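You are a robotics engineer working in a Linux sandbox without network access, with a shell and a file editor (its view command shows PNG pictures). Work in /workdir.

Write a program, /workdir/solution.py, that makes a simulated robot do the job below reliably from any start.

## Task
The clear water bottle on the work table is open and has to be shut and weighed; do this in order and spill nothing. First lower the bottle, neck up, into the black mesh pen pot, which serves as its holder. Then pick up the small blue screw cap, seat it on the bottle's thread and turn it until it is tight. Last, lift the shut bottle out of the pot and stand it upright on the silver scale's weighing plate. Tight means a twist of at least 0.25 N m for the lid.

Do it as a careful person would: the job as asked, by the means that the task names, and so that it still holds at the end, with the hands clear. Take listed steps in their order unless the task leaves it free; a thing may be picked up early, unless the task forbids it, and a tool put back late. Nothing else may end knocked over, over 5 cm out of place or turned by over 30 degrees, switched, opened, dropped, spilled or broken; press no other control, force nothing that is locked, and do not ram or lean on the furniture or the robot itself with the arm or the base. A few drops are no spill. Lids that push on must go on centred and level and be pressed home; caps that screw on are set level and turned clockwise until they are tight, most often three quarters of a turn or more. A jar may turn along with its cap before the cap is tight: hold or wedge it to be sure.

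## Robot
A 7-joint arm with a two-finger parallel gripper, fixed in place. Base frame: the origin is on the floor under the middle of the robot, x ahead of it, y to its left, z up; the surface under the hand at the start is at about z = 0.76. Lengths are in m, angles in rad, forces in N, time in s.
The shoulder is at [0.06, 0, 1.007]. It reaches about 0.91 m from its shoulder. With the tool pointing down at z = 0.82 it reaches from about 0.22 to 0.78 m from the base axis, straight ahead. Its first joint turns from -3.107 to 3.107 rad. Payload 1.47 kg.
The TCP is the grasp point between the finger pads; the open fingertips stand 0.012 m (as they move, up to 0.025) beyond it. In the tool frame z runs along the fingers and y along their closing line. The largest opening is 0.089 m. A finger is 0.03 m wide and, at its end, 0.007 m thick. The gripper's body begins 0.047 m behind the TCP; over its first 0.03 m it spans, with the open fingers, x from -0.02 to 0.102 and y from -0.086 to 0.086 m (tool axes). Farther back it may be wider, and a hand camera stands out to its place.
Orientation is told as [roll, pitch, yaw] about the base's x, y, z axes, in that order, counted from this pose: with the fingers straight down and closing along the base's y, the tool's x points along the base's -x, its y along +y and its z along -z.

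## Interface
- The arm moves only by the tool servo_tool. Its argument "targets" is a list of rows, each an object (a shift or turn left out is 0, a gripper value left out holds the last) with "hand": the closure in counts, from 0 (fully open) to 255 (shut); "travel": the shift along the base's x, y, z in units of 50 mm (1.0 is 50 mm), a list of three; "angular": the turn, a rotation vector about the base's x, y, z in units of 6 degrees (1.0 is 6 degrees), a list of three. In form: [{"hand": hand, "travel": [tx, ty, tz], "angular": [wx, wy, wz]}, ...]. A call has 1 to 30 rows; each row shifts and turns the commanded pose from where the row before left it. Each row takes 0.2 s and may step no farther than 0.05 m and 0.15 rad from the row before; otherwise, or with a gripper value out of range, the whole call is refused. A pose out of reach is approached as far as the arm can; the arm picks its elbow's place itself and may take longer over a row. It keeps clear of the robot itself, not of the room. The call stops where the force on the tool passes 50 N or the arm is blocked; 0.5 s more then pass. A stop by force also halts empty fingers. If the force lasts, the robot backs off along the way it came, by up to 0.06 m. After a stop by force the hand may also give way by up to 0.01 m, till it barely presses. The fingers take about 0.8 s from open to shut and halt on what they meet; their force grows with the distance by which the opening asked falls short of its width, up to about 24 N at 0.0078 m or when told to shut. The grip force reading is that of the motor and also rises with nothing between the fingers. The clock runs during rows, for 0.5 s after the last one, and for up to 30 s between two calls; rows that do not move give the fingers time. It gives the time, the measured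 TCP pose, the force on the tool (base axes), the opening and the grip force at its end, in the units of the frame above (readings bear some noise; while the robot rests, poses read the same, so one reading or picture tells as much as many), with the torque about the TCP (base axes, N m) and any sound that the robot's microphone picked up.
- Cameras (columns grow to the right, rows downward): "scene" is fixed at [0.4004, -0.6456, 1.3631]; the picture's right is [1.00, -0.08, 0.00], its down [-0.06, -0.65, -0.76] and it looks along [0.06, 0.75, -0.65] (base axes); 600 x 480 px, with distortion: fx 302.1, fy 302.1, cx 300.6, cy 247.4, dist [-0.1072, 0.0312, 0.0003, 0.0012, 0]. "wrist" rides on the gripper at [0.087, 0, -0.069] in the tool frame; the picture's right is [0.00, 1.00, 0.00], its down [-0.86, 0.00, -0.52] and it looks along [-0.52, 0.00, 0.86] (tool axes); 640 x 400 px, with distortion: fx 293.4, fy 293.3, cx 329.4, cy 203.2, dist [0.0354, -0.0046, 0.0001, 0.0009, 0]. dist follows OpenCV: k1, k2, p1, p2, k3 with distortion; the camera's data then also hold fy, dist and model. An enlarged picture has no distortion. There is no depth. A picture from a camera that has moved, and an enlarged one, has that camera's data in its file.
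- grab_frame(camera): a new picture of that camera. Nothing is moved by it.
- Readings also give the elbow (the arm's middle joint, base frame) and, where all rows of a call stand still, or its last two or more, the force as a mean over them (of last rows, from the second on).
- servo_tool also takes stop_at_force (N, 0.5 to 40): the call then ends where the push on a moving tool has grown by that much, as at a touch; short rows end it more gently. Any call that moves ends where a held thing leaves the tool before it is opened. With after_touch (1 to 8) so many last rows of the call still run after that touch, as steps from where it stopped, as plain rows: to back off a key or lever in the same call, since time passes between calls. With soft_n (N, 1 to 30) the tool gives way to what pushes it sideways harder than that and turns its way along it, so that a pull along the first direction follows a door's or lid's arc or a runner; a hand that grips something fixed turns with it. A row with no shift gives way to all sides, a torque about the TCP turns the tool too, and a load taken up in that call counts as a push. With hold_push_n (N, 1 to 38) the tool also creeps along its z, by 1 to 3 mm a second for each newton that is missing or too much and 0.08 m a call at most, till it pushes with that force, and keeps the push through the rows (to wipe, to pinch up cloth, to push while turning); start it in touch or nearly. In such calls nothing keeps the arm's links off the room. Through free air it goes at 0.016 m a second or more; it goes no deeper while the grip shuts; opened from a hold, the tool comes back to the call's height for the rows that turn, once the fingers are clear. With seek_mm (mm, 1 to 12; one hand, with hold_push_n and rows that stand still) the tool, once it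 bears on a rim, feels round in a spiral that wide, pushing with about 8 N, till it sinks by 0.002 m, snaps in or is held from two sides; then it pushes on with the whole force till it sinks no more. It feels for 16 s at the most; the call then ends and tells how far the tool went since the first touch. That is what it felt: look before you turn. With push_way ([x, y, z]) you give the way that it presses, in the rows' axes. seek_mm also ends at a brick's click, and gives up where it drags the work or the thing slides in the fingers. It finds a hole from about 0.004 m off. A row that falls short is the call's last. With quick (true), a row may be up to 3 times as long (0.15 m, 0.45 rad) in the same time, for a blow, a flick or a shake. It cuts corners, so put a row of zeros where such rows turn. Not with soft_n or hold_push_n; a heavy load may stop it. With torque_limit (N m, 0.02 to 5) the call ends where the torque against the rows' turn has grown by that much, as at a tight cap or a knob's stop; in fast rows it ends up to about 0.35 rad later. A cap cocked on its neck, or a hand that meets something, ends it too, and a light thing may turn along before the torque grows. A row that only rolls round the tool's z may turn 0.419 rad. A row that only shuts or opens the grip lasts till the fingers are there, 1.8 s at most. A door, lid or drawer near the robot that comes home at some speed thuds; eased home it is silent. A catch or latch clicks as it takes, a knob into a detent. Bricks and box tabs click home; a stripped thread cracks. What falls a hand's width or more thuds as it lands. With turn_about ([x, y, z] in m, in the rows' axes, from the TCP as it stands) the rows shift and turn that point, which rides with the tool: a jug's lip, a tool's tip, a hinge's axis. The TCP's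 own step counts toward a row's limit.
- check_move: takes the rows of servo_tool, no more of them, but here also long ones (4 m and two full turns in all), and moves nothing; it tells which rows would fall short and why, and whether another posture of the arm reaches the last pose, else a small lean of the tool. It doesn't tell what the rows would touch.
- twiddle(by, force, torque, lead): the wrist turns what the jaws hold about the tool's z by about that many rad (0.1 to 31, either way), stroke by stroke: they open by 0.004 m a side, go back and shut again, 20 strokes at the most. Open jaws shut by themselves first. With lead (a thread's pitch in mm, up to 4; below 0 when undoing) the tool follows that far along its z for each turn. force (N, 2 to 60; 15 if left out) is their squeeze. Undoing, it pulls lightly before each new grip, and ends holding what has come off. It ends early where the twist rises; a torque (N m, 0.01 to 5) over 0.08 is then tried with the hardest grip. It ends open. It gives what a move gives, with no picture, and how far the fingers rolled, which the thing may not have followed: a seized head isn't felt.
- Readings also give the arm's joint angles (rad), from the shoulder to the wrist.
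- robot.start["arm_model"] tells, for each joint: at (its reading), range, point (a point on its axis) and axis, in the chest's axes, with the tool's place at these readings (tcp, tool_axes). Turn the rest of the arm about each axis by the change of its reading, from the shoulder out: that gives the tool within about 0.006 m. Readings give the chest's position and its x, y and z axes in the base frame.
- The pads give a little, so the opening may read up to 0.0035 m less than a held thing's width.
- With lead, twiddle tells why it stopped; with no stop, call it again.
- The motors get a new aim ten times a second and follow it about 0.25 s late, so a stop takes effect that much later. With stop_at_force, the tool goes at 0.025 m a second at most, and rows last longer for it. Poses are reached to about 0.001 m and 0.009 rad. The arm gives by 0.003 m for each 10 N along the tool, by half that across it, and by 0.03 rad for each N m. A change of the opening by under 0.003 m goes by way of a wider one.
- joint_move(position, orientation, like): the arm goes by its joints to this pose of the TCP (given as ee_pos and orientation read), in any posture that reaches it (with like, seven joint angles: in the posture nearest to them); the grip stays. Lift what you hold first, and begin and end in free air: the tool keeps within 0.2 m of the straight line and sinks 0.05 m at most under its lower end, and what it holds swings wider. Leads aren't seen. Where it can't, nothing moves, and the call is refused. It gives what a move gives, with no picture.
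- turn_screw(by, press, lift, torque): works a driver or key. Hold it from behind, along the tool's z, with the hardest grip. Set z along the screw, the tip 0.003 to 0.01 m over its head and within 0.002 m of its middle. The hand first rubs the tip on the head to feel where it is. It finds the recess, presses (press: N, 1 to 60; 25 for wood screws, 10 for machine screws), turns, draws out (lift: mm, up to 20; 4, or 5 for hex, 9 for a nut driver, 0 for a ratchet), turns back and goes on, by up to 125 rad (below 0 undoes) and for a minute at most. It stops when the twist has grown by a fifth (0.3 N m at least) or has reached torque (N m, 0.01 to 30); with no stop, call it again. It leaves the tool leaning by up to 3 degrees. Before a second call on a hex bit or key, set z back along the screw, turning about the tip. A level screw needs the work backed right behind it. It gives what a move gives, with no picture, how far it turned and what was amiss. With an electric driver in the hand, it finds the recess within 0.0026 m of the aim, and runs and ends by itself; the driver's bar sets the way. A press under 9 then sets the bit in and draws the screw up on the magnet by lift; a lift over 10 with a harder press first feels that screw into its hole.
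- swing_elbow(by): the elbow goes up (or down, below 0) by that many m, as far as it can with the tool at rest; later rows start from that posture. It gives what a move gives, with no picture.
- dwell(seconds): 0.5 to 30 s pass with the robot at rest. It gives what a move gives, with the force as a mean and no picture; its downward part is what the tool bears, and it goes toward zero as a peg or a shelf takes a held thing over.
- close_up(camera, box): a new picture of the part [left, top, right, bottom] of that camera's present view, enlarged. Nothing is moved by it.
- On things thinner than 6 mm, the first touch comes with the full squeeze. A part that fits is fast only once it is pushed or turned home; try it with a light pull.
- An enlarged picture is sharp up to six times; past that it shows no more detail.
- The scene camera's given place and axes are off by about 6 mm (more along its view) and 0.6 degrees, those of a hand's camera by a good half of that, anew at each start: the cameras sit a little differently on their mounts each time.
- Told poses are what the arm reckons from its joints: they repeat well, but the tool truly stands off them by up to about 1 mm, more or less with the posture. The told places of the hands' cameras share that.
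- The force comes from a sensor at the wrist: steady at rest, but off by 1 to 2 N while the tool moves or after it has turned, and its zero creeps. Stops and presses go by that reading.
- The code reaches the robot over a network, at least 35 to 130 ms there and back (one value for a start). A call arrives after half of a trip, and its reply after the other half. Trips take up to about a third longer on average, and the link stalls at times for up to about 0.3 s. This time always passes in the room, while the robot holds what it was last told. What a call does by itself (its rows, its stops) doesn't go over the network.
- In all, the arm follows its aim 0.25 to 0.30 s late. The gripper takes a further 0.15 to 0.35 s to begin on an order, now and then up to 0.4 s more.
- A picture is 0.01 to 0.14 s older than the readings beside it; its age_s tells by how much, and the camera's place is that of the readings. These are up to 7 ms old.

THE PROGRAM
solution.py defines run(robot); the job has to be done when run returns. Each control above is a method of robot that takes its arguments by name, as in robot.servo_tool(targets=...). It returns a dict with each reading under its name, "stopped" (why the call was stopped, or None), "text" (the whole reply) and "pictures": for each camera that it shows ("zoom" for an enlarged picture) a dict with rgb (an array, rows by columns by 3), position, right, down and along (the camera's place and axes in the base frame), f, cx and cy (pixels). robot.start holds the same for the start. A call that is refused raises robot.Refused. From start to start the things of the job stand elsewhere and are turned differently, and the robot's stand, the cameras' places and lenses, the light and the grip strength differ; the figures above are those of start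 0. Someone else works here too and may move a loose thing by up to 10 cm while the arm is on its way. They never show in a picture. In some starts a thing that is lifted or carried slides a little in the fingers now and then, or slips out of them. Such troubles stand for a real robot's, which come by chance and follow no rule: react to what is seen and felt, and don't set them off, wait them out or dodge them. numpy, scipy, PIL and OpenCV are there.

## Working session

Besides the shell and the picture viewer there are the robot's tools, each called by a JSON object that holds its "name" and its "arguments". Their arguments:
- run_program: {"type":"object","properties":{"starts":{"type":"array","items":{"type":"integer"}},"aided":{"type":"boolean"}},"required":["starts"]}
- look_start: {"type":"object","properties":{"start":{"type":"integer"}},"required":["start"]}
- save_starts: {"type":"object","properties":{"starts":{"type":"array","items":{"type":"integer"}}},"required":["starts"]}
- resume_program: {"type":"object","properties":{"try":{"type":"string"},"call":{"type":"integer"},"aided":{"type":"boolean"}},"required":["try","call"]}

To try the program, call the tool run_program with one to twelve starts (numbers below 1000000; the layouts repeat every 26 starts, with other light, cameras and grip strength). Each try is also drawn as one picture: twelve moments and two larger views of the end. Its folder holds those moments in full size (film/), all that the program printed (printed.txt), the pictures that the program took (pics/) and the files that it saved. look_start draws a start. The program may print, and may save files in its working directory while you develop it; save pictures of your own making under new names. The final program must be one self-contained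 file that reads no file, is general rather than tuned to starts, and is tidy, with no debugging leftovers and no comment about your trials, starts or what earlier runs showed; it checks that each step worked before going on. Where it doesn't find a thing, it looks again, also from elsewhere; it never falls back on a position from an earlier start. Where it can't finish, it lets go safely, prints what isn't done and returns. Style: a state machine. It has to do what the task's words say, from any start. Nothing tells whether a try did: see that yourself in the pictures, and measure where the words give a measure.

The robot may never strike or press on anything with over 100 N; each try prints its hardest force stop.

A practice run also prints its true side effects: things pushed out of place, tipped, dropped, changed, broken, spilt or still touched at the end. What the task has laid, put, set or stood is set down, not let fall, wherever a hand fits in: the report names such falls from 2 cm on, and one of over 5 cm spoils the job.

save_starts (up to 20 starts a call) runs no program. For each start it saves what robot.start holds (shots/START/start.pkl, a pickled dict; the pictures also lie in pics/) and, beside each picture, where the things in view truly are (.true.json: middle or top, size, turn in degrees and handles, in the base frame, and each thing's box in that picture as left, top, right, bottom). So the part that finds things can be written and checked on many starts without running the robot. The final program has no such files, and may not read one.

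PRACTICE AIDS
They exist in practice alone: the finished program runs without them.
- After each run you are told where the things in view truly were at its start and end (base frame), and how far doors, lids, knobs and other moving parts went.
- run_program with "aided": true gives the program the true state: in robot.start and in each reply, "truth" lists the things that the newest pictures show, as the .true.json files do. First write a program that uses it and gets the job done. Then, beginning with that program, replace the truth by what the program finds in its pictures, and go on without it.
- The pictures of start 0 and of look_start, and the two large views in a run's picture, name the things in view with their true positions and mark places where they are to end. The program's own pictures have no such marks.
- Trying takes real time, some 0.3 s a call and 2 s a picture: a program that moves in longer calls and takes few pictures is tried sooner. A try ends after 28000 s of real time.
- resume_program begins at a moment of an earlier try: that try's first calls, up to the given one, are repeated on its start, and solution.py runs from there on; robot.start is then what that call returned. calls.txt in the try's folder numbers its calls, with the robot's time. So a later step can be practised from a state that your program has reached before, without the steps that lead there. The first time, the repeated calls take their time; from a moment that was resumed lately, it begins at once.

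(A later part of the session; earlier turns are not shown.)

```bash
cd /workdir && sed -n 1,520p final.py
```

```text
"""Stand the open water bottle in the pen pot, screw its cap on, and put it on the scale.

The job is a state machine (class Job). The things are found in the pictures by their
build, and measured closely with the wrist camera right before the hand goes for them.
Every contact is made under a force guard and checked by height, opening or load.
"""

from collections import Counter, defaultdict, namedtuple
from contextlib import suppress

import cv2
import numpy as np
from scipy.optimize import least_squares
from scipy.spatial.transform import Rotation

UP = np.array([0.0, 0.0, 1.0])
FLAT = np.array([1.0, 1.0, 0.0])

# The robot (m, rad).
SHOULDER = np.array([0.06, 0.0, 1.007])
MAST = np.array([-0.11, 0.16, 0.0])         # the post on the robot's stand, behind it to the left
UPPER_ARM, FOREARM, ELBOW_TO_MAST = 0.298, 0.351, 0.10
WRIST_BACK, WRIST_ASIDE = 0.247, 0.076      # the wrist joint, seen from the TCP
WRIST_RANGE = (0.14, 0.630)                 # its usable distance from the shoulder
FINGERTIP = 0.025                           # beyond the TCP, with the fingers nearly shut
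FINGER_HALF_WIDTH = 0.015
TOOL_AT_ZERO = np.diag([-1.0, 1.0, -1.0])
HAND_BALLS = np.array([                     # x, y, z and radius, in the tool frame
    [0.087, 0, -0.07, 0.025], [-0.05, 0, -0.10, 0.03], [0, 0.06, -0.04, 0.026],
    [0, -0.06, -0.04, 0.026], [0, 0.033, 0.005, 0.018], [0, -0.033, 0.005, 0.018],
    [0, 0, -0.10, 0.055], [0, 0, -0.17, 0.045], [0, 0, -0.25, 0.05]])
NECK_WIDTHS, CAP_WIDTHS = (0.022, 0.036), (0.028, 0.035)       # openings that tell of a hold
OPEN, AROUND, LOOSE, ON_TOP, SHUT = 0, 100, 130, 188, 255      # closures, in counts

# The things (m): heights above the foot of each, and what they stand on.
TABLE = 0.76
POT_FLOOR = TABLE + 0.004
PAN = TABLE + 0.018
POT_RIM = TABLE + 0.098
POT_RADIUS, SCALE_RADIUS = 0.041, 0.13
CAP_RADIUS, CAP_HEIGHT = 0.016, 0.013
NECK_GRIP = 0.189                           # where the fingertips take the bottle
LIP = 0.213
CAP_SEATED = 0.2066                         # the cap's lower edge, set on the thread
CAP_TOP = 0.2165                            # its top, screwed down
THREAD_LEAD = 0.003 / (2 * np.pi)           # per rad
CLEAR = TABLE + 0.27                        # the empty hand passes over everything
CARRY = POT_RIM + 0.025                     # the foot of a carried bottle
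HAND_ROOM = 0.19                            # the hand can rise this far from the bottle

TIPPING_LEANS = np.radians([-25, 55])       # between these the hand stays clear of the table
SEATING_OFFSETS = (0, 0, 0, 0.0015, -0.0015, 0.003, -0.003)    # of the aim, attempt by attempt
SNUG, TIGHT, TWIST_MARGIN = 0.09, 0.25, 0.06                   # N m
LIGHT_PUSH, HARD_PUSH = 14.0, 44.5          # N on the cap, to keep the bottle from turning along


class Setback(Exception):
    """A step did not work out; the job takes stock and tries again."""


class OutOfReach(Setback):
    """The arm could not take a pose."""


class Slip(Setback):
    """The robot stopped because what it held has left the fingers."""


# ---------------------------------------------------------------- geometry

def turn(vector):
    return Rotation.from_rotvec(vector).as_matrix()


def turn_between(first, second):
    return Rotation.from_matrix(second @ first.T).as_rotvec()


def level(angle):
    return np.array([np.cos(angle), np.sin(angle), 0.0])


def azimuth(point):
    return np.arctan2(point[1] - SHOULDER[1], point[0] - SHOULDER[0])


def gap(first, second):
    return np.linalg.norm((first - second) * FLAT)


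def at_height(point, z):
    return np.array([point[0], point[1], z])


def swivels_across(foot, top, most):
    """The swivels, up to the most, at which the fingers close across a cap whose top faces that way."""
    if top[2]:
        return np.radians(np.arange(-most, most + 1, 15))
    along = (np.arctan2(top[1], top[0]) - azimuth(foot)) % np.pi
    return [swivel for swivel in (along, along - np.pi) if abs(swivel) <= np.radians(most)]


def tool_axes(heading, lean):
    """The fingers point down, leaning toward the heading; the camera is on that side."""
    x = np.cos(lean) * level(heading) + np.sin(lean) * UP
    z = np.sin(lean) * level(heading) - np.cos(lean) * UP
    return np.column_stack([x, np.cross(z, x), z])


def placing(tool_point, target, axes):
    """The pose with these axes that brings a point of the tool frame to the target."""
    return target - axes @ tool_point, axes


def in_reach(position, axes):
    z = axes[:, 2]
    wrist = position - WRIST_BACK * z - SHOULDER
    along = wrist @ z
    across = np.linalg.norm(wrist - along * z)
    return WRIST_RANGE[0] < np.hypot(along, across - WRIST_ASIDE) < WRIST_RANGE[1]


def least_lean(targets, ahead=FINGERTIP, swivel=0.0):
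    """The least lean at which the point that far ahead of the TCP reaches all targets."""
    for lean in np.radians(np.arange(0, 61, 2)):
        if all(in_reach(*placing(ahead * UP, target, tool_axes(azimuth(target) + swivel, lean)))
               for target in targets):
            return lean
    raise OutOfReach("a thing is out of reach")


def pointing(target, distance):
    """A pose whose fingers point at the target from that far, clear of all things."""
    distance = max(distance, CLEAR - target[2])
    axes = tool_axes(azimuth(target), least_lean([target], distance))
    position = target - distance * axes[:, 2]
    return at_height(position, max(position[2], CLEAR)), axes


def elbow_room(position, axes):
    """How far the elbow keeps from the mast when it swings into one plane with the leaning fingers."""
    z = axes[:, 2]
    wrist = position - WRIST_BACK * z - SHOULDER
    reach = np.linalg.norm(wrist)
    way, along = wrist / reach, min((UPPER_ARM ** 2 - FOREARM ** 2 + reach ** 2) / (2 * reach), UPPER_ARM)
    out = (z @ way) * way - z
    elbow = SHOULDER + along * way + np.sqrt(abs(UPPER_ARM ** 2 - along ** 2)) * out / np.linalg.norm(out)
    return max(elbow[0] - MAST[0], MAST[1] - elbow[1]) - ELBOW_TO_MAST


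def clearance(position, axes, top, radius):
    """How far the hand keeps from an upright cylinder with that top and radius."""
    offsets = position + HAND_BALLS[:, :3] @ axes.T - top
    return (np.maximum(np.linalg.norm(offsets * FLAT, axis=1) - radius, offsets[:, 2]) - HAND_BALLS[:, 3]).min()


# ---------------------------------------------------------------- pictures

class View:
    """A picture, split into lightness and two hues, with the camera that took it."""

    def __init__(self, picture, mount=np.zeros(6)):
        self.told_position = np.array(picture["position"], float)
        self.told_axes = np.array([picture[key] for key in ("right", "down", "along")], float)
        self.focal = np.array([picture["f"], picture.get("fy", picture["f"])], float)
        self.middle = np.array([picture["cx"], picture["cy"]], float)
        self.lens = picture.get("dist")
        self.remount(mount)
        red, green, blue = np.log(np.asarray(picture["rgb"], np.float32) + 12).transpose(2, 0, 1)
        self.size = np.array(red.shape[::-1])
        self.light, self.blue, self.green = (
            image - np.median(image) for image in ((red + green + blue) / 3, blue - red, green - red))

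    def remount(self, mount):
        """Correct the told camera by a shift and a turn in its own axes."""
        self.position = self.told_position + mount[:3] @ self.told_axes
        self.axes = turn(mount[3:]) @ self.told_axes

    def local(self, points):
        return (points - self.position) @ self.axes.T

    def project(self, points):
        local = self.local(points)
        depth = np.maximum(local[..., 2], 1e-3)
        x, y = (np.clip(local[..., k] / depth, -1.6, 1.6) for k in (0, 1))
        if self.lens is not None:
            k1, k2, p1, p2, k3 = self.lens
            r2 = x * x + y * y
            gain = 1 + r2 * (k1 + r2 * (k2 + r2 * k3))
            x, y = (x * gain + 2 * p1 * x * y + p2 * (r2 + 2 * x * x),
                    y * gain + 2 * p2 * x * y + p1 * (r2 + 2 * y * y))
        return np.stack([x, y], -1) * self.focal + self.middle

    def shows(self, points):
        pixels = self.project(points)
        return np.all((pixels > 4) & (pixels < self.size - 5), -1)


def sample(image, pixels):
    return cv2.remap(image, pixels.astype(np.float32), None, cv2.INTER_LINEAR,
                     borderMode=cv2.BORDER_REPLICATE)


def blurred(image, sigma):
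    return cv2.GaussianBlur(image, (0, 0), sigma)


class Plan:
    """A view laid out on level planes over a place; level circles are round there."""

    STEP = 0.002

    def __init__(self, view, place, reach):
        self.view, self.base = view, place[2]
        ticks = np.arange(-reach, reach, self.STEP)
        self.xy = np.dstack(np.meshgrid(ticks, ticks)) + place[:2]

    def points(self, height):
        return np.dstack([self.xy, np.full(self.xy.shape[:2], self.base + height)])

    def lay(self, image, height):
        return sample(image, self.view.project(self.points(height)))

    def band(self, laid, inner, outer):
        """The mean over a ring round each point."""
        n = int(outer / self.STEP) + 1
        radius = np.hypot(*np.mgrid[-n:n + 1, -n:n + 1]) * self.STEP
        inside = np.minimum(outer - radius, radius - inner if inner else 1)
        kernel = np.clip(inside / self.STEP + 0.5, 0, 1).astype(np.float32)
        return cv2.filter2D(laid, -1, kernel / kernel.sum(), borderType=cv2.BORDER_REPLICATE)

    def contrast(self, image, height, ring, *others):
        """By how much one ring round each point stands out from all the others."""
        laid = self.lay(image, height)
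        rest = np.max([self.band(laid, *other) for other in others], axis=0)
        return np.maximum(self.band(laid, *ring) - rest, 0)

    def peaks(self, score, height, count=3):
        score = score * self.view.shows(self.points(height))
        top = (score >= cv2.dilate(score, np.ones((15, 15)))) & (score > 0)
        values, places = score[top], self.xy[top]
        return [(values[k], at_height(places[k], self.base)) for k in np.argsort(-values)[:count]]


def spot_cap(plan):
    """A small, deep blue disc."""
    blue = np.clip(plan.view.blue, 0.2, 1.0)
    return plan.peaks(plan.contrast(blue, 0.010, (0, 0.014), (0.022, 0.032)), 0.010)


def spot_bottle(plan):
    """A hollow blue ring, with the streaky neck above it and the greyish water below."""
    view = plan.view
    ring = plan.contrast(np.clip(view.blue, 0, 0.7), 0.199, (0.0125, 0.0165), (0.019, 0.023), (0, 0.008))
    water = plan.contrast(np.clip(view.blue, -0.1, 0.25), 0.138, (0, 0.028), (0.035, 0.045))
    streaks = np.minimum(np.abs(view.light - blurred(view.light, 1.5)), 0.1)
    neck = plan.contrast(streaks, 0.207, (0.008, 0.016), (0.020, 0.028))
    return plan.peaks(np.cbrt(ring * water * neck), 0.199)


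def spot_shut_bottle(plan):
    """The cap's blue disc, at the height of the bottle's top."""
    blue = np.clip(plan.view.blue, 0.2, 1.0)
    return plan.peaks(plan.contrast(blue, 0.208, (0, 0.014), (0.023, 0.030)), 0.208)


def spot_pot(plan):
    """A dark floor with a dark rim above it."""
    dark = np.clip(-plan.view.light, 0, 1.0)
    floor = plan.contrast(dark, 0.004, (0, 0.034), (0.046, 0.056))
    rim = plan.contrast(dark, 0.096, (0.037, 0.041), (0.044, 0.048))
    return plan.peaks(np.sqrt(floor * rim), 0.05)


def frame(middle, half, corner, count):
    """Points on the straight sides of a rectangle, and their normals, as complex numbers."""
    along = np.linspace(-1, 1, count)
    upright, across = half.real + 1j * along * (half.imag - corner), along * (half.real - corner) + 1j * half.imag
    return middle + np.concatenate([upright, -upright, across, -across]), np.repeat([1, 1j], 2 * count)


def spot_scale(plan):
    """The edges of a plate, a display and a round, dark button; gives the middle of the pan."""
    view, button = plan.view, 0.055 - 0.104j
    plate, display = frame(-0.018j, 0.0845 + 0.1095j, 0.02, 12), frame(-0.104j, 0.031 + 0.012j, 0.004, 5)

    # The squared slope tells the direction of an edge, whichever of its sides is the brighter.
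    laid = [blurred(plan.lay(image, 0), 0.7) for image in (view.light, 0.7 * view.blue, view.green)]
    slopes = np.array([cv2.Sobel(image, -1, 1, 0) + 1j * cv2.Sobel(image, -1, 0, 1) for image in laid])
    power, shown = (np.abs(slopes) ** 2).sum(0), view.shows(plan.points(0))
    if not shown.any():
        return []
    edges = (slopes ** 2).sum(0) * shown / (power + max(4 * np.median(power[shown]), 1e-3))
    edges = np.dstack([edges.real, edges.imag]).astype(np.float32)

    y, x = np.mgrid[-7:8, -7:8] * plan.STEP
    ring = np.exp(-((np.hypot(x, y) - 0.0095) / 0.002) ** 2)
    ring = ring / ring.sum() * np.exp(2j * np.arctan2(y, x))
    roundness = cv2.filter2D(edges[..., 0], -1, ring.real) + cv2.filter2D(edges[..., 1], -1, ring.imag)
    darkness = np.minimum(10 * plan.contrast(-view.light, 0, (0, 0.009), (0.012, 0.016)), 1)
    edges = blurred(edges, 1.0)
    spins = np.exp(1j * np.radians(np.arange(0, 360, 1.5)))[:, None]

    def agreement(pans, points, normals):
        cells = (pans + points * spins - complex(*plan.xy[0, 0])) / plan.STEP
        found = sample(edges, np.dstack([cells.real, cells.imag])) @ [1, 1j]
        return np.maximum((found / (normals * spins) ** 2).real.mean(1), 0)

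    fits = []
    for likeness, seed in plan.peaks(darkness * roundness, 0, 30):
        pans = complex(*seed[:2]) - button * spins
        score = agreement(pans, *plate) * np.sqrt(agreement(pans, *display) * likeness)
        pan = pans[score.argmax(), 0]
        fits.append((score.max(), np.array([pan.real, pan.imag, plan.base])))
    return sorted(fits, key=lambda fit: -fit[0])[:3]


def spot_bare_table(view, pot):
    """Places amid an even patch that has the colour of the table round the pot, each with its margin."""
    plan = Plan(view, pot, 0.42)
    points = plan.points(0)
    distance = np.where(view.shows(points), np.linalg.norm(points - pot, axis=2), np.inf)
    if np.sum(distance < 0.15) < 8000:
        return []
    laid = np.dstack([plan.lay(image, 0) for image in (view.light, 4 * view.blue, 4 * view.green)])
    alike = np.abs(blurred(laid, 3) - np.median(laid[distance < 0.15], axis=0)).max(2) < 0.3
    even = np.abs(blurred(laid[..., 0], 1.5) - blurred(laid[..., 0], 5)) < 0.06
    _, blots, sizes, _ = cv2.connectedComponentsWithStats((~(alike & even & (distance < 0.41))).astype(np.uint8))
    bare = ((blots == 0) | (sizes[blots, cv2.CC_STAT_AREA] < 600)).astype(np.uint8)     # but for stains and the cap
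    margins = plan.STEP * cv2.distanceTransform(bare, cv2.DIST_L2, 5)[::18, ::18]
    return list(zip(margins[margins > 0.07], points[::18, ::18][margins > 0.07]))


# A kind of thing: its finder, the score that is sure, the height of its foot on the
# table, the level circles (radius, height) whose hull is its outline in a picture, and the
# side on which that outline is clear (1: toward the camera, -1: away from it, 0: all round).
Kind = namedtuple("Kind", "name spot sure_score base circles side")
BOTTLE = Kind("bottle", spot_bottle, 0.045, TABLE, ((0.0156, 0.1982), (0.0158, 0.1987)), 1)
SHUT_BOTTLE = Kind("shut bottle", spot_shut_bottle, 0.3, TABLE, ((0.0157, 0.1983), (0.0151, 0.2135)), -1)
CAP = Kind("cap", spot_cap, 0.45, TABLE, ((0.0159, 0.0), (0.0151, 0.0105)), 0)
UPTURNED_CAP = CAP._replace(circles=((0.0157, 0.0112),))
POT = Kind("pot", spot_pot, 0.48, TABLE, ((0.0397, 0.0), (0.0409, 0.096)), -1)
SCALE = Kind("scale", spot_scale, 0.27, PAN, ((0.1, 0.0),), 0)

CIRCLE = np.array([level(angle) for angle in np.radians(np.arange(0, 360, 1.5))])
OUTWARD = CIRCLE[::4, :2]


def middle_of(kind, foot):
    return foot + UP * np.mean([height for _, height in kind.circles])


def trace(view, kind, guess, slack):
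    """Fit the outline of a thing to the edges in an enlarged view.

    Returns the place of its foot, and whether most of the outline lies on an edge.
    The height of the foot is held to that of the guess within about the slack.
    """
    image = blurred(np.clip(-view.light, -0.2, 1.2) if kind.name == POT.name else np.clip(view.blue, 0, 1.2), 1.0)
    model = np.concatenate([CIRCLE * radius + UP * height for radius, height in kind.circles])
    foot = guess
    for width in (0.0025, 0.0015, 0.001, 0.0007):
        pixels = view.project(foot + model)
        outermost = (pixels @ OUTWARD.T).argmax(0)
        ray = view.position - middle_of(kind, foot)
        clear = kind.side * CIRCLE[outermost % len(CIRCLE)] @ ray > -0.13 * ray[2]
        used = clear & view.shows(foot + model[outermost])
        if used.sum() < 20:
            return foot, False
        points, normals, starts = model[outermost[used]], OUTWARD[used], pixels[outermost[used]]
        scale = view.focal[0] / view.local(middle_of(kind, foot))[2]
        steps = np.arange(-int(width * scale) - 3, int(width * scale) + 4)
        profile = sample(image, starts[:, None] + steps[:, None] * normals[:, None])
        drop = cv2.blur(profile[:, :-4] - profile[:, 4:], (3, 1))
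        edges = starts + steps[2 + drop.argmax(1), None] * normals
        weight = np.clip(drop.max(1) / 0.3, 0, 1)

        def misses(place):
            return ((view.project(place + points) - edges) * normals).sum(1) / scale

        def costs(place):
            return np.append(np.arctan(misses(place) / 0.0004) * weight, (place[2] - guess[2]) / slack)

        foot = least_squares(costs, foot, x_scale=0.001).x
    share = np.mean((np.abs(misses(foot)) < 0.0005) & (weight > 0.25))
    return foot, share > 0.6 and abs(foot[2] - guess[2]) < 0.012


def is_upturned(view, foot):
    """Whether the cap shows a narrow rim round a dark hollow, and not its even top."""
    def rings(radii):
        return sample(view.light, view.project(foot + UP * CAP_HEIGHT + radii[:, None, None] * CIRCLE))
    return np.median(rings(np.linspace(0.0125, 0.0145, 5)).max(0) - rings(np.linspace(0.009, 0.0115, 6)).min(0)) > 0.65


def trace_lying_cap(view, guess):
    """Fit a cap that lies on its side to the blue patch in an enlarged view; returns as trace_cap does."""
    count, patches, sizes, _ = cv2.connectedComponentsWithStats((blurred(view.blue, 1.0) > 0.45).astype(np.uint8))
    if count < 2:
        return guess, False, UP
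    patch = patches == 1 + sizes[1:, cv2.CC_STAT_AREA].argmax()
    extent = (np.argwhere(patch)[:, ::-1] @ OUTWARD.T).max(0)
    scale, radius, half = view.focal[0] / view.local(guess)[2], 0.0154, 0.0054

    def pixels(pose, circles):
        points = np.concatenate([CIRCLE * size + UP * along for size, along in circles])
        axes = turn(pose[2] * UP) @ turn([0, np.pi / 2, 0])
        return view.project(points @ axes.T + at_height(pose, guess[2] + radius))

    def misses(pose):
        return ((pixels(pose, ((radius, -half), (radius, half))) @ OUTWARD.T).max(0) - extent) / scale

    fits = [least_squares(misses, [*guess[:2], heading], x_scale=[0.001, 0.001, 0.1]) for heading in (0, 1, 2)]
    fit = min(fits, key=lambda fit: fit.cost)
    foot, axis = at_height(fit.x, guess[2]), level(fit.x[2])
    near = np.copysign(1, axis @ (view.position - foot))
    near_face = sample(view.light, pixels(fit.x, [(size, near * half) for size in (0.003, 0.006, 0.009)])[None])
    hollow = np.median(near_face) < np.percentile(view.light[patch], 75) - 0.4
    return foot, np.abs(fit.fun).mean() < 0.001, axis * (-near if hollow else near)


def trace_cap(view, guess, slack):
    """The foot of the loose cap, whether it fits, and the way that its top faces."""
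    foot, fits = trace(view, CAP, guess, slack)
    upturned = is_upturned(view, foot)
    if upturned:
        foot, fits = trace(view, UPTURNED_CAP, guess, slack)
    if not fits:
        return trace_lying_cap(view, guess)
    return foot, True, -UP if upturned else UP


class Eyes:
    """The wrist camera, with the correction of its mount."""

    def __init__(self, robot):
        self.robot = robot
        self.mount = np.zeros(6)
        self.calibrated = False
        self.zoom = None            # the last enlarged view
        self.cap_top = UP           # the way that the loose cap's top faced at the last look

    def look(self):
        return View(self.robot.grab_frame(camera="wrist")["pictures"]["wrist"], self.mount)

    def spot(self, view, kind, near, reach=0.2):
        """The likeliest places of a thing, each with its score as a share of a sure one."""
        return [(score / kind.sure_score, foot) for score, foot in kind.spot(Plan(view, near, reach))]

    def enlarge(self, view, kind, foot):
        middle = middle_of(kind, foot)
        radius = 2.0 * max(radius for radius, _ in kind.circles)
        half = np.clip(view.focal[0] * radius / view.local(middle)[2], 34, 190) * np.array([1.6, 1])
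        corner = np.clip(view.project(middle) - half, 0, view.size - 2 * half)
        box = [int(value) for value in (*corner, *(corner + 2 * half))]
        self.zoom = View(self.robot.close_up(camera="wrist", box=box)["pictures"]["zoom"], self.mount)
        return self.zoom

    def measure(self, kind, near):
        """The foot of the thing, if it stands within about 0.15 m of that place, else None."""
        view, slack = self.look(), 0.0007 if self.calibrated else 0.004
        if kind is SCALE:
            return next((foot for score, foot in self.spot(view, kind, near, 0.3) if score > 1), None)
        for score, guess in self.spot(view, kind, near):
            if score > 0.5:
                zoom = self.enlarge(view, kind, guess)
                if kind is CAP:
                    foot, fits, self.cap_top = trace_cap(zoom, guess, slack)
                else:
                    foot, fits = trace(zoom, kind, guess, slack)
                if fits:
                    return foot
        return None

    def calibrate(self, sightings):
        """Find the mount that makes all (view, point) sightings of the bottle's ring agree."""
        seen = [(view, view.local(point)) for view, point in sightings]
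        first = at_height(sightings[0][1], middle_of(BOTTLE, UP * TABLE)[2])

        def costs(values):
            mount, shift = values[:6], values[6:]
            rows = [mount / np.repeat([0.003, 0.005], 3), [shift[2] / 0.0007]]
            for view, local in seen:
                view.remount(mount)
                miss, ray = view.local(first + shift) - local, local / np.linalg.norm(local)
                rows += [np.cross(miss, ray) / 0.0003, [miss @ ray / 0.001]]
            return np.concatenate(rows)

        fit = least_squares(costs, np.zeros(9), x_scale=0.001)
        if np.abs(fit.fun).max() > 4:
            raise Setback("the looks at the bottle don't agree")
        self.mount, self.calibrated = fit.x[:6], True


# ---------------------------------------------------------------- motion

def eased(count):
    u = np.linspace(0, 1, count + 1)[1:]
    return 0.4 * u + 0.6 * u * u * (3 - 2 * u)


def row_count(distance, angle, speed, spin):
    return int(max(2, np.ceil(distance / speed / 0.2), np.ceil(angle / spin / 0.2)))


class Arm:
    """Moves the tool to absolute poses, keeping track of the commanded one."""

    def __init__(self, robot):
        self.robot = robot
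        self.reading = robot.start
        self.position, self.axes = self.measured()

    def measured(self):
        axes = Rotation.from_euler("xyz", self.reading["orientation"]).as_matrix() @ TOOL_AT_ZERO
        return np.array(self.reading["ee_pos"], float), axes

    def point(self, tool_point):
        position, axes = self.measured()
        return position + axes @ tool_point
```

```bash
cd /workdir && sed -n 520,880p final.py
```

```text
        return position + axes @ tool_point

    def follow(self, poses, hand=None, **guards):
        """Go through the poses. True if one of the guards ended the move."""
        for first in range(0, len(poses), 30):
            rows, start = [], self.position
            for position, axes in poses[first:first + 30]:
                rows.append({"travel": ((position - self.position) / 0.05).tolist(),
                             "angular": (np.degrees(turn_between(self.axes, axes)) / 6).tolist(),
                             **({} if hand is None else {"hand": hand})})
                self.position, self.axes = position, axes
            self.reading = self.robot.servo_tool(targets=rows, **guards)
            why = self.reading["stopped"]
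            if not why:
                if "out of reach" in self.reading["text"]:
                    self.position, self.axes = self.measured()
                    raise OutOfReach("a pose is out of reach")
                continue
            if "line" in why:
                way = (self.position - start) / max(np.linalg.norm(self.position - start), 1e-9)
                self.position = start + way * ((self.measured()[0] - start) @ way)
            else:
                self.position, self.axes = self.measured()
            if guards and "asked" in why:
                return True
            raise (Slip if "left the tool" in why else Setback)(why)
        return False

    def leg(self, start, end, speed, spin, pivot):
        """Poses that take a point of the tool frame along a straight line."""
        first, last = (position + axes @ pivot for position, axes in (start, end))
        twist = turn_between(start[1], end[1])
        count = row_count(np.linalg.norm(end[0] - start[0]), np.linalg.norm(twist), speed, spin)
        return [placing(pivot, first + k * (last - first), turn(k * twist) @ start[1]) for k in eased(count)]

    def line(self, position, axes=None, speed=0.1, spin=0.5, pivot=np.zeros(3), **options):
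        end = position, self.axes if axes is None else axes
        return self.follow(self.leg((self.position, self.axes), end, speed, spin, pivot), **options)

    def shift(self, by, **options):
        return self.line(self.position + by, **options)

    def swing(self, position, axes, speed=0.16, hand=None):
        """Go round the base to a pose in free air, and make sure of being there."""
        def polar(position, axes):
            angle = azimuth(position)
            twist = turn_between(tool_axes(0, 0), turn(-angle * UP) @ axes)
            return np.array([gap(position, SHOULDER), angle, position[2], *twist])

        start, end = polar(self.position, self.axes), polar(position, axes)
        change = end - start
        distance = np.linalg.norm(change[:3] * [1, max(start[0], end[0]), 1])
        count = row_count(distance, abs(change[1]) + np.linalg.norm(change[3:]), speed, 0.55)
        poses = [(at_height(SHOULDER + radius * level(angle), z), turn(angle * UP) @ turn(twist) @ tool_axes(0, 0))
                 for radius, angle, z, *twist in start + eased(count)[:, None] * change]
        self.follow(poses, hand)
        for _ in range(3):
            if self.is_at(position, axes):
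                return
            self.position, self.axes = self.measured()
            self.line(position, axes)
        raise OutOfReach("the arm does not reach its pose")

    def approach(self, position, axes, speed=0.16):
        """Swing toward a pose for a look; it will do to get as near as the arm can."""
        with suppress(OutOfReach):
            self.swing(position, axes, speed)

    def is_at(self, position, axes):
        now = self.measured()
        return np.linalg.norm(now[0] - position) < 0.006 and np.linalg.norm(turn_between(now[1], axes)) < 0.03

    def repose(self, position, axes):
        """Go by the joints to a pose, into the plain posture with the elbow up. False if refused."""
        angles = Rotation.from_matrix(axes @ TOOL_AT_ZERO).as_euler("xyz")
        try:
            self.reading = self.robot.joint_move(position=position.tolist(), orientation=angles.tolist(),
                                                 like=[float(azimuth(position)), -0.5, 0, 1.8, 0, 1.2, 0])
        except self.robot.Refused:
            return False
        self.position, self.axes = (position, axes) if self.is_at(position, axes) else self.measured()
        return True

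    def rise(self, z=CLEAR, **options):
        """Go up to that height at least, drawing in as far as the arm's reach demands."""
        position = at_height(self.position, max(z, self.position[2]))
        while not in_reach(position, self.axes) and gap(position, SHOULDER) > 0.4:
            position = position - 0.005 * level(azimuth(position))
        if options or self.position[2] < z:
            self.line(position, **options)

    def hand(self, closure):
        """Set the fingers; returns their opening."""
        self.follow([(self.position, self.axes)], closure)
        return self.reading["opening"]

    def push(self):
        """The upward force on the tool, at rest."""
        self.reading = self.robot.dwell(seconds=0.5)
        return self.reading["contact_force"][2]

    def twist(self):
        """The torque about the vertical that opposes a clockwise turn, as last read."""
        return self.reading["torque"][2]

    def lower(self, depth, force=3.0):
        """Go down by that much at most. True if something was touched."""
        return self.shift(-depth * UP, speed=0.05, stop_at_force=force)


# ---------------------------------------------------------------- the job

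class Job:
    """The state machine. Each state is a method that returns the name of the next one."""

    STEPS = ("the bottle is not in the pot", "the cap is not on its thread", "the cap is not run down",
             "the cap is not tight", "the bottle is not on the scale")
    MOST_VISITS = 14

    def __init__(self, robot):
        self.robot = robot
        self.arm, self.eyes = Arm(robot), Eyes(robot)
        self.done = 0               # how many of the STEPS are behind
        self.places = {}            # the foot of each thing, where it was last seen
        self.not_at = defaultdict(list)     # where each was looked for in vain
        self.overviews = []         # the views of the last survey
        self.held = None            # the name of the thing in the hand
        self.held_foot = None       # its foot, in the tool frame
        self.lean = 0.0             # the lean of the tool that keeps it upright
        self.home = None            # the pose in which it was taken
        self.empty_push = 0.0       # the force reading just before it was taken
        self.cap_seen = None        # the cap's foot as the camera saw it at the grip, in the tool frame
        self.slide = None           # how far it has slid in the fingers since
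        self.cap_place = None       # the cap's lower edge, once it sits on the neck
        self.turned = 0.0           # how far it has been turned there
        self.twist_tests = 0        # how often it has been tested for tightness
        self.visits = Counter()

    def run(self):
        state = "survey"
        while state != "end":
            self.visits[state] += 1
            if self.visits[state] > self.MOST_VISITS * (3 if state in ("survey", "recover", "review_neck") else 1):
                break
            try:
                state = getattr(self, state)()
            except (Setback, self.robot.Refused) as setback:
                print(f"{state}: {setback}")
                state = "recover"
        self.finish()

    def finish(self):
        try:
            self.let_go()
        except (Setback, self.robot.Refused) as setback:
            print(f"could not get clear: {setback}")
        if self.done < len(self.STEPS):
            print("Not done: " + "; ".join(self.STEPS[self.done:]) + ".")
        else:
            print("Done: the bottle is shut tight and stands on the scale.")

    # -- finding things

    def wanted(self):
        """The things whose places the rest of the job needs from a survey."""
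        return {0: (BOTTLE, POT, CAP, SCALE), 1: (CAP,), 4: (SHUT_BOTTLE, SCALE)}.get(self.done, ())

    def note(self, view, kinds, best):
        for kind in kinds:
            for score, foot in self.eyes.spot(view, kind, at_height(SHOULDER, kind.base), 0.96):
                ruled_out = score < 1 and any(gap(foot, place) < 0.03 for place in self.not_at[kind.name])
                if score > best.get(kind.name, (0.6, None))[0] and not ruled_out:
                    best[kind.name] = score, foot

    def survey(self):
        """Look over the table from above, from one place after another, till all is seen."""
        kinds, best = self.wanted(), {}
        hints = list(self.places.values())
        if not hints:
            rough = {}
            for picture in self.robot.start["pictures"].values():
                self.note(View(picture), (POT, CAP, SCALE), rough)
            hints = [foot for score, foot in rough.values() if score > 1] or [self.arm.position]
        middle = np.clip(np.mean([azimuth(hint) for hint in hints]), -1.0, 1.2)
        posed, self.overviews = False, []
        for radius, z, lean in ((0.38, 1.28, 0.62), (0.46, 1.22, 0.9), (0.36, 1.18, 0.3)):
            for aside in (0, 0.35, -0.35, -0.7, 0.7):
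                heading = np.clip(middle + aside, -1.3, 1.55)
                pose = at_height(SHOULDER + radius * level(heading), z), tool_axes(heading, lean)
                posed = posed or self.arm.repose(*pose)
                if not self.arm.is_at(*pose):
                    self.arm.approach(*pose)
                self.overviews.append(self.eyes.look())
                self.note(self.overviews[-1], kinds, best)
                sure = all(score > 1 for score, _ in best.values())
                if len(best) == len(kinds) and (aside == 0.7 or aside and sure):
                    self.places.update({name: foot for name, (_, foot) in best.items()})
                    for name in best.keys() - {POT.name, SCALE.name}:
                        self.places[name] = self.footing(self.places[name])
                    return self.next_step()
        missing = [kind.name for kind in kinds if kind.name not in best]
        raise Setback("not found: " + ", ".join(missing))

    def footing(self, place):
        """That place, at the height of what a thing stands on there."""
        for kind, radius, z in ((POT, 0.03, POT_FLOOR), (SCALE, 0.085, PAN)):
            if gap(place, self.places[kind.name]) < radius:
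                return at_height(place, z)
        return at_height(place, TABLE)

    def next_step(self):
        if not self.eyes.calibrated:
            return "calibrate"
        return ("take_bottle", "take_cap", "run_down", "tighten", "take_shut_bottle")[self.done]

    def find(self, kind, poses_for):
        """Measure a thing from the poses that its last place suggests, following it if it has moved."""
        for _ in range(4):
            last = self.places[kind.name]
            for pose in filter(lambda pose: in_reach(*pose), poses_for(last)):
                self.arm.approach(*pose, speed=0.12 if self.held else 0.16)
                foot = self.eyes.measure(kind, last)
                if foot is not None:
                    break
            else:
                self.not_at[kind.name].append(last)
                raise Setback(f"the {kind.name} is not where it was")
            foot = self.places[kind.name] = at_height(foot, last[2])
            if gap(foot, last) < 0.015:
                return foot
        raise Setback(f"the {kind.name} does not keep its place")

    def inspect(self, kind, farther=0.0):
        """Find a thing from close by, with the empty hand."""
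        def poses_for(foot):
            for distance, roll in ((0.13, 0), (0.22, 0.7), (0.22, -0.7)):
                position, axes = pointing(middle_of(kind, foot), distance + farther)
                yield position, axes @ turn(roll * UP)
        return self.find(kind, poses_for)

    def beside(self, kind, aside):
        """Find a thing past the carried bottle, which is held about that far to its side."""
        def poses_for(foot):
            radius = gap(foot, SHOULDER)
            side = np.copysign(aside, azimuth(self.arm.position) - azimuth(foot))
            for share, outward, higher in ((1, 0.025, 0), (1.3, 0, 0), (-1, 0.025, 0), (1, -0.05, 0.06)):
                heading = azimuth(foot) + share * side / radius
                yield self.holding_at(at_height(SHOULDER + (radius + outward) * level(heading), CARRY + higher))
        return self.find(kind, poses_for)

    def calibrate(self):
        """Look at the bottle's ring from several sides to learn how the camera sits on the hand."""
        foot, sightings = self.inspect(BOTTLE), []
        for distance, roll in ((0.21, 0), (0.11, -1.4), (0.11, 1.4), (0.11, 0)):
            position, axes = pointing(middle_of(BOTTLE, foot), distance)
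            self.arm.approach(position, axes @ turn(roll * UP))
            seen = self.eyes.measure(BOTTLE, foot)
            if seen is not None:
                sightings.append((self.eyes.zoom, middle_of(BOTTLE, seen)))
        if len(sightings) < 3:
            raise Setback("the bottle's ring is not seen well")
        self.eyes.calibrate(sightings)
        return self.next_step()

    # -- holding things

    def holding_at(self, foot, swivel=0.0, extra_lean=0.0):
        """The pose that has the held thing's foot at that place."""
        return placing(self.held_foot, foot, tool_axes(azimuth(foot) + swivel, self.lean + extra_lean))

    def take(self, name, foot, lean, widths):
        """Shut the fingers on a thing and check its width."""
        self.empty_push = self.arm.push()
        self.held, self.lean, self.home = name, lean, (self.arm.position, self.arm.axes)
        position, axes = self.arm.measured()
        self.held_foot = axes.T @ (foot - position)
        if not widths[0] < self.arm.hand(SHUT) < widths[1]:
            self.release()
            raise Setback(f"the {name} is not between the fingers")

    def release(self):
        self.arm.hand(AROUND)
        self.held = None
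        self.arm.rise(self.arm.position[2] + 0.04, speed=0.06)
        self.arm.rise(hand=OPEN)

    def bears_bottle(self):
        return self.arm.push() < self.empty_push - 2.0

    def set_down(self, z):
        """Lower the held thing till it rests, on a surface at about that height or above it.

        Returns by how much its foot is higher than that.
        """
        height = self.arm.point(self.held_foot)[2] - z
        for _ in range(5):
            touched = self.arm.lower(height + 0.008)
            before, height = height, self.arm.point(self.held_foot)[2] - z
            if not touched or height < 0.003 or before - height < 0.001:
                break
        return height

    def let_go(self):
        """Put what is held back where it was taken, and get clear."""
        if self.held and self.arm.reading["opening"] > 0.02:
            position, axes = self.home
            rest = (position + axes @ self.held_foot)[2]
            lifted = position + UP * (0.25 if self.held == CAP.name else CARRY - rest)
            for aside in (0, 0.1, -0.1):
                place = lifted + aside * level(azimuth(position) + np.pi / 2)
                if gap(self.arm.position, place) > 0.01:
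                    self.arm.rise(place[2])
                    self.arm.swing(place, axes, speed=0.12)
                if self.set_down(min(rest, TABLE)) < 0.03:
                    break
        if self.held or self.arm.reading["opening"] < 0.08:
            self.release()
        self.arm.rise(CLEAR + 0.05)

    def recover(self):
        """Get clear and take stock. High up, a joint at its end is left to the survey's change of posture."""
        try:
            self.let_go()
        except OutOfReach:
            if self.held or self.arm.position[2] < CLEAR - 0.01:
                raise
        if self.done == 1 and self.visits["seat_cap"]:
            return "review_neck"
        return "survey" if self.wanted() else self.next_step()

    def take_by_neck(self, kind, goal):
        """Grip the bottle at its neck, with a lean that reaches the goal too, and lift it."""
        foot = self.inspect(kind)
        beyond = goal + 0.04 * level(azimuth(goal))
        lean = least_lean([at_height(place, CARRY + NECK_GRIP) for place in (foot, beyond)])
        tips = np.array([-0.012 * np.sin(lean), 0, FINGERTIP])

        def over(foot, height):
            return placing(tips, foot + UP * (NECK_GRIP + height), tool_axes(azimuth(foot), lean))

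        foot = self.find(kind, lambda foot: [over(foot, 0.06)])
        self.arm.line(*over(foot, 0.035), hand=AROUND)
        if self.arm.lower(0.035, force=4.0):
            raise Setback("the fingers met something on the way to the neck")
        self.take(kind.name, foot, lean, NECK_WIDTHS)
        self.arm.shift(0.015 * UP, speed=0.03)
        if not self.bears_bottle():
            raise Setback("the bottle did not come up with the hand")
        self.arm.shift((CARRY - self.arm.point(self.held_foot)[2]) * UP, speed=0.06)

    # -- the bottle goes into the pot

    def take_bottle(self):
        self.take_by_neck(BOTTLE, self.places[POT.name])
        return "into_pot"

    def into_pot(self):
        for outward in (0, 0.003, -0.003, 0.006, -0.006):
            pot = self.beside(POT, 0.12)
            over = at_height(pot + outward * level(azimuth(pot)), CARRY)
            self.arm.swing(*self.holding_at(over), speed=0.08)
```

```bash
cd /workdir && sed -n 880,1230p final.py
```

```text
            self.arm.swing(*self.holding_at(over), speed=0.08)
            if self.set_down(POT_FLOOR) < 0.03:
                break
            self.arm.line(*self.holding_at(over), speed=0.05)
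        else:
            raise Setback("the bottle does not go into the pot")
        self.release()
        self.places[BOTTLE.name] = at_height(pot, POT_FLOOR)
        foot = self.inspect(BOTTLE)
        if any(score > 1 and gap(seen, foot) > 0.03 for score, seen in self.eyes.spot(self.eyes.look(), POT, pot)):
            raise Setback("the bottle does not stand in the pot")
        self.done = 1
        return "take_cap"

    # -- the cap goes on

    def screwing_lean(self):
        top = self.places[BOTTLE.name] + UP * (LIP + 0.02)
        return least_lean([top], swivel=0.6)

    def half_stroke(self):
        """How far the tool can swivel to either side over the bottle."""
        top = self.places[BOTTLE.name] + UP * LIP
        for swivel in (1.2, 0.9):
            if in_reach(*placing(FINGERTIP * UP, top, tool_axes(azimuth(top) + swivel, self.lean))):
                return swivel
        return 0.6

    def room(self, poses):
        """How far the arm keeps from the bottle, the scale and the mast in these poses, up to an ample 0.03 m."""
        bottle, pan = self.places[BOTTLE.name] + UP * LIP, self.places[SCALE.name]
        return min(min(clearance(*pose, bottle, POT_RADIUS), clearance(*pose, pan, SCALE_RADIUS) + 0.015,
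                       elbow_room(*pose), 0.03) for pose in poses)

    def cap_grip(self, foot, top, leans):
        """The room, pose and lean of the best way to hold the cap at a place; None if there is none."""
        options = []
        for lean in leans:
            x = -FINGER_HALF_WIDTH * np.sin(lean)
            height = 0.002 + (x + FINGER_HALF_WIDTH) * np.sin(lean)
            for swivel in swivels_across(foot, top, 135):
                position, axes = placing(np.array([x, 0, FINGERTIP]), foot + height * UP,
                                         tool_axes(azimuth(foot) + swivel, lean))
                room = self.room([(position, axes)])
                if room > 0 and all(in_reach(position + UP * rise, axes) for rise in (0, 0.06, 0.12, 0.25)):
                    options.append((room - 0.003 * abs(swivel) - 0.05 * lean, (position, axes), lean))
        return max(options, key=lambda option: option[0], default=None)

    def tipping(self, foot, top):
        """The room and heading of the best way to tip the cap over at a place; None if there is none."""
        options = []
        for swivel in swivels_across(foot, top, 75):
            heading = azimuth(foot) + swivel
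            poses = [placing(FINGERTIP * UP, foot + rise * UP, tool_axes(heading, lean))
                     for lean in np.linspace(*TIPPING_LEANS, 5) for rise in (0.005, 0.04)]
            if self.room(poses) > 0.01 and all(in_reach(*pose) for pose in poses):
                options.append((self.room(poses) - 0.003 * abs(swivel), heading))
        return max(options, default=None)

    def reach_for_cap(self, plan):
        """Hover over the cap and take a last look. Returns its foot, and the pose and lean to grip it."""
        for _ in range(4):
            foot = self.places[CAP.name]
            way = plan(foot, self.eyes.cap_top)
            if way is None:
                raise Setback("the hand cannot get at the cap")
            _, (position, axes), lean = way
            self.arm.rise()
            self.arm.swing(at_height(position, CLEAR), axes, hand=AROUND)
            self.arm.line(position + 0.05 * UP, speed=0.14)
            seen = self.eyes.measure(CAP, foot)
            if seen is None:
                raise Setback("the cap is not where it was")
            moved = (seen - foot) * FLAT
            self.places[CAP.name] = foot + moved
            if np.linalg.norm(moved) < 0.008:
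                return foot + moved, (position + moved, axes), lean
        raise Setback("the cap does not keep its place")

    def grip_cap(self, leans):
        foot, (position, _), lean = self.reach_for_cap(lambda foot, top: self.cap_grip(foot, top, leans))
        self.arm.line(position + 0.02 * UP)
        if self.arm.lower(0.02, force=4.0):
            raise Setback("the fingers met something on the way to the cap")
        self.take(CAP.name, foot, lean, CAP_WIDTHS)

    def take_cap(self):
        foot, top = self.inspect(CAP), self.eyes.cap_top
        if top[2] < 1:
            return "tip_cap" if self.tipping(foot, top) else "move_cap"
        leans = self.screwing_lean() + np.radians([0, 6, 12])
        if not self.cap_grip(foot, top, leans):
            return "move_cap"
        self.grip_cap(leans)
        self.cap_seen, self.slide = self.see_held_cap(), np.zeros(3)
        self.arm.shift(0.03 * UP, speed=0.05)
        self.carry_inward()
        self.arm.rise(CLEAR + 0.02)
        return "seat_cap"

    def carry_inward(self):
        """Bring the cap near the bottle while it is low, so as not to raise it by the table's edge."""
        way = (self.places[BOTTLE.name] - self.arm.position) * FLAT
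        share = 1 - HAND_ROOM / np.linalg.norm(way)
        if share > 0.05 and in_reach(self.arm.position + share * way, self.arm.axes):
            self.arm.shift(share * way)

    def free_places(self):
        """The merit, place and pose of each way to put the held cap where the hand can tip it over."""
        for view in self.overviews[:3]:
            for margin, place in spot_bare_table(view, self.places[POT.name]):
                tipping = gap(place, self.places[SCALE.name]) > SCALE_RADIUS + 0.05 and self.tipping(place, UP)
                grip = tipping and self.cap_grip(place, level(tipping[1]), [self.lean])
                if grip:
                    merit = grip[0] + tipping[0] + 0.3 * min(margin, 0.13) - 0.02 * gap(place, self.arm.position)
                    yield merit, place, grip[1]

    def move_cap(self):
        """Take the cap from a cramped place and put it where the hand has room."""
        self.grip_cap(np.linspace(0, TIPPING_LEANS[1], 12))
        best = max(self.free_places(), key=lambda option: option[0], default=None)
        if best is None:
            raise Setback("there is no free place for the cap")
        _, self.places[CAP.name], self.home = best
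        self.let_go()
        return "survey"

    def tip_cap(self):
        """Give the cap a quarter turn: from upturned onto its side, or from there to lie top up.

        The wrist may fall a little short at the steep lean; the next look tells how the cap lies.
        """
        def plan(foot, top):
            way = self.tipping(foot, top)
            return way and (way[0], placing(FINGERTIP * UP, foot, tool_axes(way[1], 0)), 0)

        foot, (_, axes), _ = self.reach_for_cap(plan)
        lying, backward = not self.eyes.cap_top[2], self.eyes.cap_top @ axes[:, 0] < -0.5
        first, last = (axes @ turn([0, lean, 0]) for lean in TIPPING_LEANS[::-1 if backward else 1])
        pinch = np.array([-0.003, 0, FINGERTIP - 0.004] if lying and not backward else [0.003, 0, FINGERTIP - 0.0005])
        above = foot + 0.03 * UP
        self.arm.line(*placing(pinch, above, axes), pivot=pinch)
        self.arm.line(*placing(pinch, above, first), pivot=pinch)
        with suppress(OutOfReach):
            self.arm.lower(0.03 - (CAP_RADIUS if lying else CAP_HEIGHT / 2), force=4.0)
        if not CAP_WIDTHS[0] < self.arm.hand(SHUT) < CAP_WIDTHS[1]:
            raise Setback("the cap is not between the fingers")
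        self.arm.line(*placing(pinch, above, first), speed=0.05)
        with suppress(OutOfReach):
            self.arm.line(*placing(pinch, above, last), pivot=pinch)
        with suppress(OutOfReach):
            self.arm.lower(0.03)
        self.arm.hand(LOOSE)
        self.arm.shift(0.05 * UP, hand=AROUND)
        self.arm.line(self.arm.position, axes)
        return "recover"

    def see_held_cap(self):
        """Where the camera sees the cap's foot, in the tool frame."""
        zoom = self.eyes.enlarge(self.eyes.look(), CAP, self.arm.point(self.held_foot))
        traces = [trace(zoom, CAP, self.arm.point(self.held_foot) + slid * UP, 0.004)
                  for slid in (-0.008, -0.004, 0, 0.004, 0.008)]
        caps = [cap for cap, fits in traces if fits]
        if not caps:
            raise Setback("the cap is not seen in the fingers")
        position, axes = self.arm.measured()
        return axes.T @ (np.median(caps, axis=0) - position)

    def line_up(self, swivel):
        """Hold the cap next to the neck and see if it has slid. Returns the bottle's foot."""
        def poses_for(foot):
            axes = tool_axes(azimuth(foot) + swivel, self.lean)
            for back, up in ((0.045, 0.02), (0.06, 0.05)):
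                yield placing(self.held_foot, foot + UP * (LIP + up) - back * level(azimuth(foot) + swivel), axes)

        foot = self.find(BOTTLE, poses_for)
        more = self.see_held_cap() - self.cap_seen - self.slide
        if np.linalg.norm(more) > 0.001:
            self.held_foot, self.slide = self.held_foot + more, self.slide + more
        return foot

    def seat_cap(self):
        """Hook the tilted cap over the lip, level it, and feel whether it sinks onto the neck."""
        swivel, tilt = self.half_stroke(), np.radians(14)
        foot = self.line_up(swivel)
        heading = azimuth(foot) + swivel
        offset = SEATING_OFFSETS[(self.visits["seat_cap"] - 1) % len(SEATING_OFFSETS)]
        lip = foot + UP * LIP + offset * level(heading)
        poses = [(self.arm.position, self.arm.axes)]
        for ahead, up, extra, speed in ((-0.004, 0.014, tilt, 0.05), (-0.004, 0.0005, tilt, 0.015),
                                        (0.002, 0.0005, tilt, 0.008), (0.002, -0.003, 0, 0.008),
                                        (0, -0.0035, 0, 0.008)):
            pose = placing(self.held_foot, lip + ahead * level(heading) + up * UP,
                           tool_axes(heading, self.lean + extra))
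            poses += self.arm.leg(poses[-1], pose, speed, 0.25, self.held_foot) + [pose]
        self.arm.follow(poses[1:])
        self.arm.lower(0.009)
        self.cap_place = self.arm.point(self.held_foot)
        if self.cap_place[2] - foot[2] > (CAP_SEATED + LIP) / 2:
            self.arm.shift(0.03 * UP, speed=0.04)
            return "seat_cap"
        self.held = None
        return "start_thread"

    def review_neck(self):
        """After a setback, see whether the cap has stayed on the neck, and else where the bottle is."""
        foot = self.places[BOTTLE.name]
        self.arm.approach(*pointing(middle_of(SHUT_BOTTLE, foot), 0.13))
        discs = self.eyes.spot(self.eyes.look(), SHUT_BOTTLE, foot)
        if any(score > 1.7 and gap(seen, foot) < 0.015 for score, seen in discs):   # a cap below looks smaller
            self.cap_place = foot + UP * CAP_SEATED
            self.arm.swing(*self.holding_at(self.cap_place + 0.04 * UP, self.half_stroke()), hand=AROUND)
            return "start_thread"
        with suppress(Setback):
            self.inspect(BOTTLE)
        return "survey"

    def stroke(self, **guards):
        """Grip the cap, turn it clockwise under a light push, and loosen the fingers. True if a guard ended it."""
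        swivel, cap, depth = self.half_stroke(), self.cap_place, 0.008
        self.arm.line(*self.holding_at(cap, swivel), pivot=self.held_foot)
        if not CAP_WIDTHS[0] < self.arm.hand(SHUT) < CAP_WIDTHS[1]:
            raise Setback("the cap is not between the fingers")
        zero = self.arm.reading["contact_force"][2]
        self.arm.line(*self.holding_at(cap - depth * UP, swivel), speed=0.02)
        depth *= np.clip(LIGHT_PUSH / max(self.arm.reading["contact_force"][2] - zero, 1), 0.8, 2.2)
        self.arm.line(*self.holding_at(cap - depth * UP, swivel), speed=0.02)
        before = self.arm.measured()[1]
        ended = self.arm.follow(
            [self.holding_at(cap - (depth + 2 * k * swivel * THREAD_LEAD) * UP, swivel * (1 - 2 * k))
             for k in eased(row_count(0, 2 * swivel, 1, 0.4))], **guards)
        self.turned -= turn_between(before, self.arm.measured()[1])[2]
        self.cap_place = at_height(cap, self.arm.point(self.held_foot)[2])
        self.arm.line(*placing(self.held_foot, self.cap_place, self.arm.axes), speed=0.02)
        self.arm.hand(LOOSE)
        return ended

    def start_thread(self):
        """Give the seated cap a first turn, and feel whether the bottle then hangs from it."""
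        self.stroke(torque_limit=2 * SNUG)
        self.empty_push = self.arm.push()
        self.arm.hand(SHUT)
        self.arm.shift(0.006 * UP, speed=0.02)
        if not self.bears_bottle():
            self.held, self.turned = CAP.name, 0.0
            self.arm.shift(0.03 * UP, speed=0.04)
            return "seat_cap"
        self.arm.lower(0.012)
        self.arm.hand(LOOSE)
        self.held_foot, self.done = self.held_foot - self.slide, 2
        self.places[SHUT_BOTTLE.name] = self.places[BOTTLE.name]
        return "run_down"

    def run_down(self):
        """Run the cap down its thread, stroke by stroke, till it is snug."""
        for _ in range(10):
            snug = self.stroke(torque_limit=SNUG)
            if self.turned > 6.3 or (snug and self.turned > 4.1):
                break
        self.release()
        self.done = 3
        return "tighten"

    def tighten(self):
        """Press the fingertips on the cap, which brakes the bottle in the pot, and turn it tight."""
        foot = self.inspect(SHUT_BOTTLE)
        lean = least_lean([foot + UP * (CAP_TOP + 0.015)], swivel=0.3)
        tips = np.array([-0.014 if lean else 0, 0, FINGERTIP])
        top = foot + UP * CAP_TOP
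        self.arm.swing(*placing(tips, top + 0.015 * UP, tool_axes(azimuth(foot) + 0.25, lean)), hand=ON_TOP)
        self.arm.hand(ON_TOP)
        self.arm.lower(0.008)
        zero, no_twist = self.arm.push(), self.arm.twist()
        if not self.arm.lower(0.016) or abs(self.arm.point(tips)[2] - top[2]) > 0.004:
            raise Setback("the fingertips did not find the top of the cap")
        position, axes = self.arm.position, self.arm.axes
        share = self.bear_down(tips, top, axes, zero) / HARD_PUSH
        give, bend = (self.arm.position - position) / share, turn_between(axes, self.arm.axes) / share

        def pressing(load, angle):
            spin = turn(-angle * UP)
            return top + spin @ (position - top) + load * give, turn(load * bend) @ spin @ axes

        def wind(first, last, **guards):
            loads, start = np.linspace(share, 1, 5), first + 0.004     # the first row tells the way of the turn
            angles = np.linspace(start, last, row_count(0, last - first, 1, 0.14) + 1)
            return self.arm.follow([pressing(load, start) for load in loads]
                                   + [pressing(1, angle) for angle in (start, *angles, last, last)]
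                                   + [pressing(load, last) for load in loads[-2::-1]], **guards)

        wind(0, 0.36)
        self.arm.push()
        left_over = np.clip(self.arm.twist() - no_twist, -0.05, 0.12)
        self.twist_tests += 1
        if wind(0.36, 0.56, torque_limit=float(TIGHT + TWIST_MARGIN / self.twist_tests - left_over)):
            self.done = 4
        self.lift_off()
        return self.next_step()

    def bear_down(self, tips, top, axes, zero):
        """Press moderately, correcting the arm's drift under the load. Returns the push."""
        for _ in range(6):
            position, now = self.arm.measured()
            push = self.arm.reading["contact_force"][2] - zero
            deeper = min(0.009, 0.0008 * (26 - push), 0.028 - np.linalg.norm(position - self.arm.position))
            drift, bend = (top - self.arm.point(tips)) * FLAT, turn_between(now, axes)
            if deeper < 0.002 and np.linalg.norm(drift) < 0.0008 and np.linalg.norm(bend) < 0.006:
                break
            target = self.arm.position + self.arm.axes @ tips + drift - deeper * UP
            self.arm.line(*placing(tips, target, turn(bend) @ self.arm.axes), speed=0.02, pivot=tips)
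        push = self.arm.push() - zero
        if push < 15:
            raise Setback("the fingertips do not bear on the cap")
        return push

    def lift_off(self):
        """Raise the fingertips from the cap; the robot may take that for a lost hold and stop."""
        position, axes = self.arm.measured()
        try:
            self.arm.line(position + 0.012 * UP, axes, speed=0.04)
        except Slip:
            self.arm.line(position + 0.012 * UP, axes, speed=0.04)
        self.arm.rise(hand=OPEN)

    # -- the bottle is weighed

    def take_shut_bottle(self):
        self.take_by_neck(SHUT_BOTTLE, self.places[SCALE.name])
        return "onto_scale"

    def onto_scale(self):
        pan = self.beside(SCALE, 0.15)
        self.arm.swing(*self.holding_at(at_height(pan, CARRY)), speed=0.12)
        self.arm.line(*self.holding_at(pan + 0.04 * UP), speed=0.08)
        if not -0.006 < self.set_down(PAN) < 0.025:
            raise Setback("the bottle did not come to rest on the pan")
        self.release()
        self.places[SHUT_BOTTLE.name] = pan
        return "check"

    def check(self):
        """See that the bottle stands upright on the middle of the pan."""
        foot = self.inspect(SHUT_BOTTLE)
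        if gap(foot, self.inspect(SCALE, farther=0.2)) > 0.03:
            raise Setback("the bottle does not stand on the middle of the pan")
        self.done = 5
        return "end"


def run(robot):
    Job(robot).run()
```

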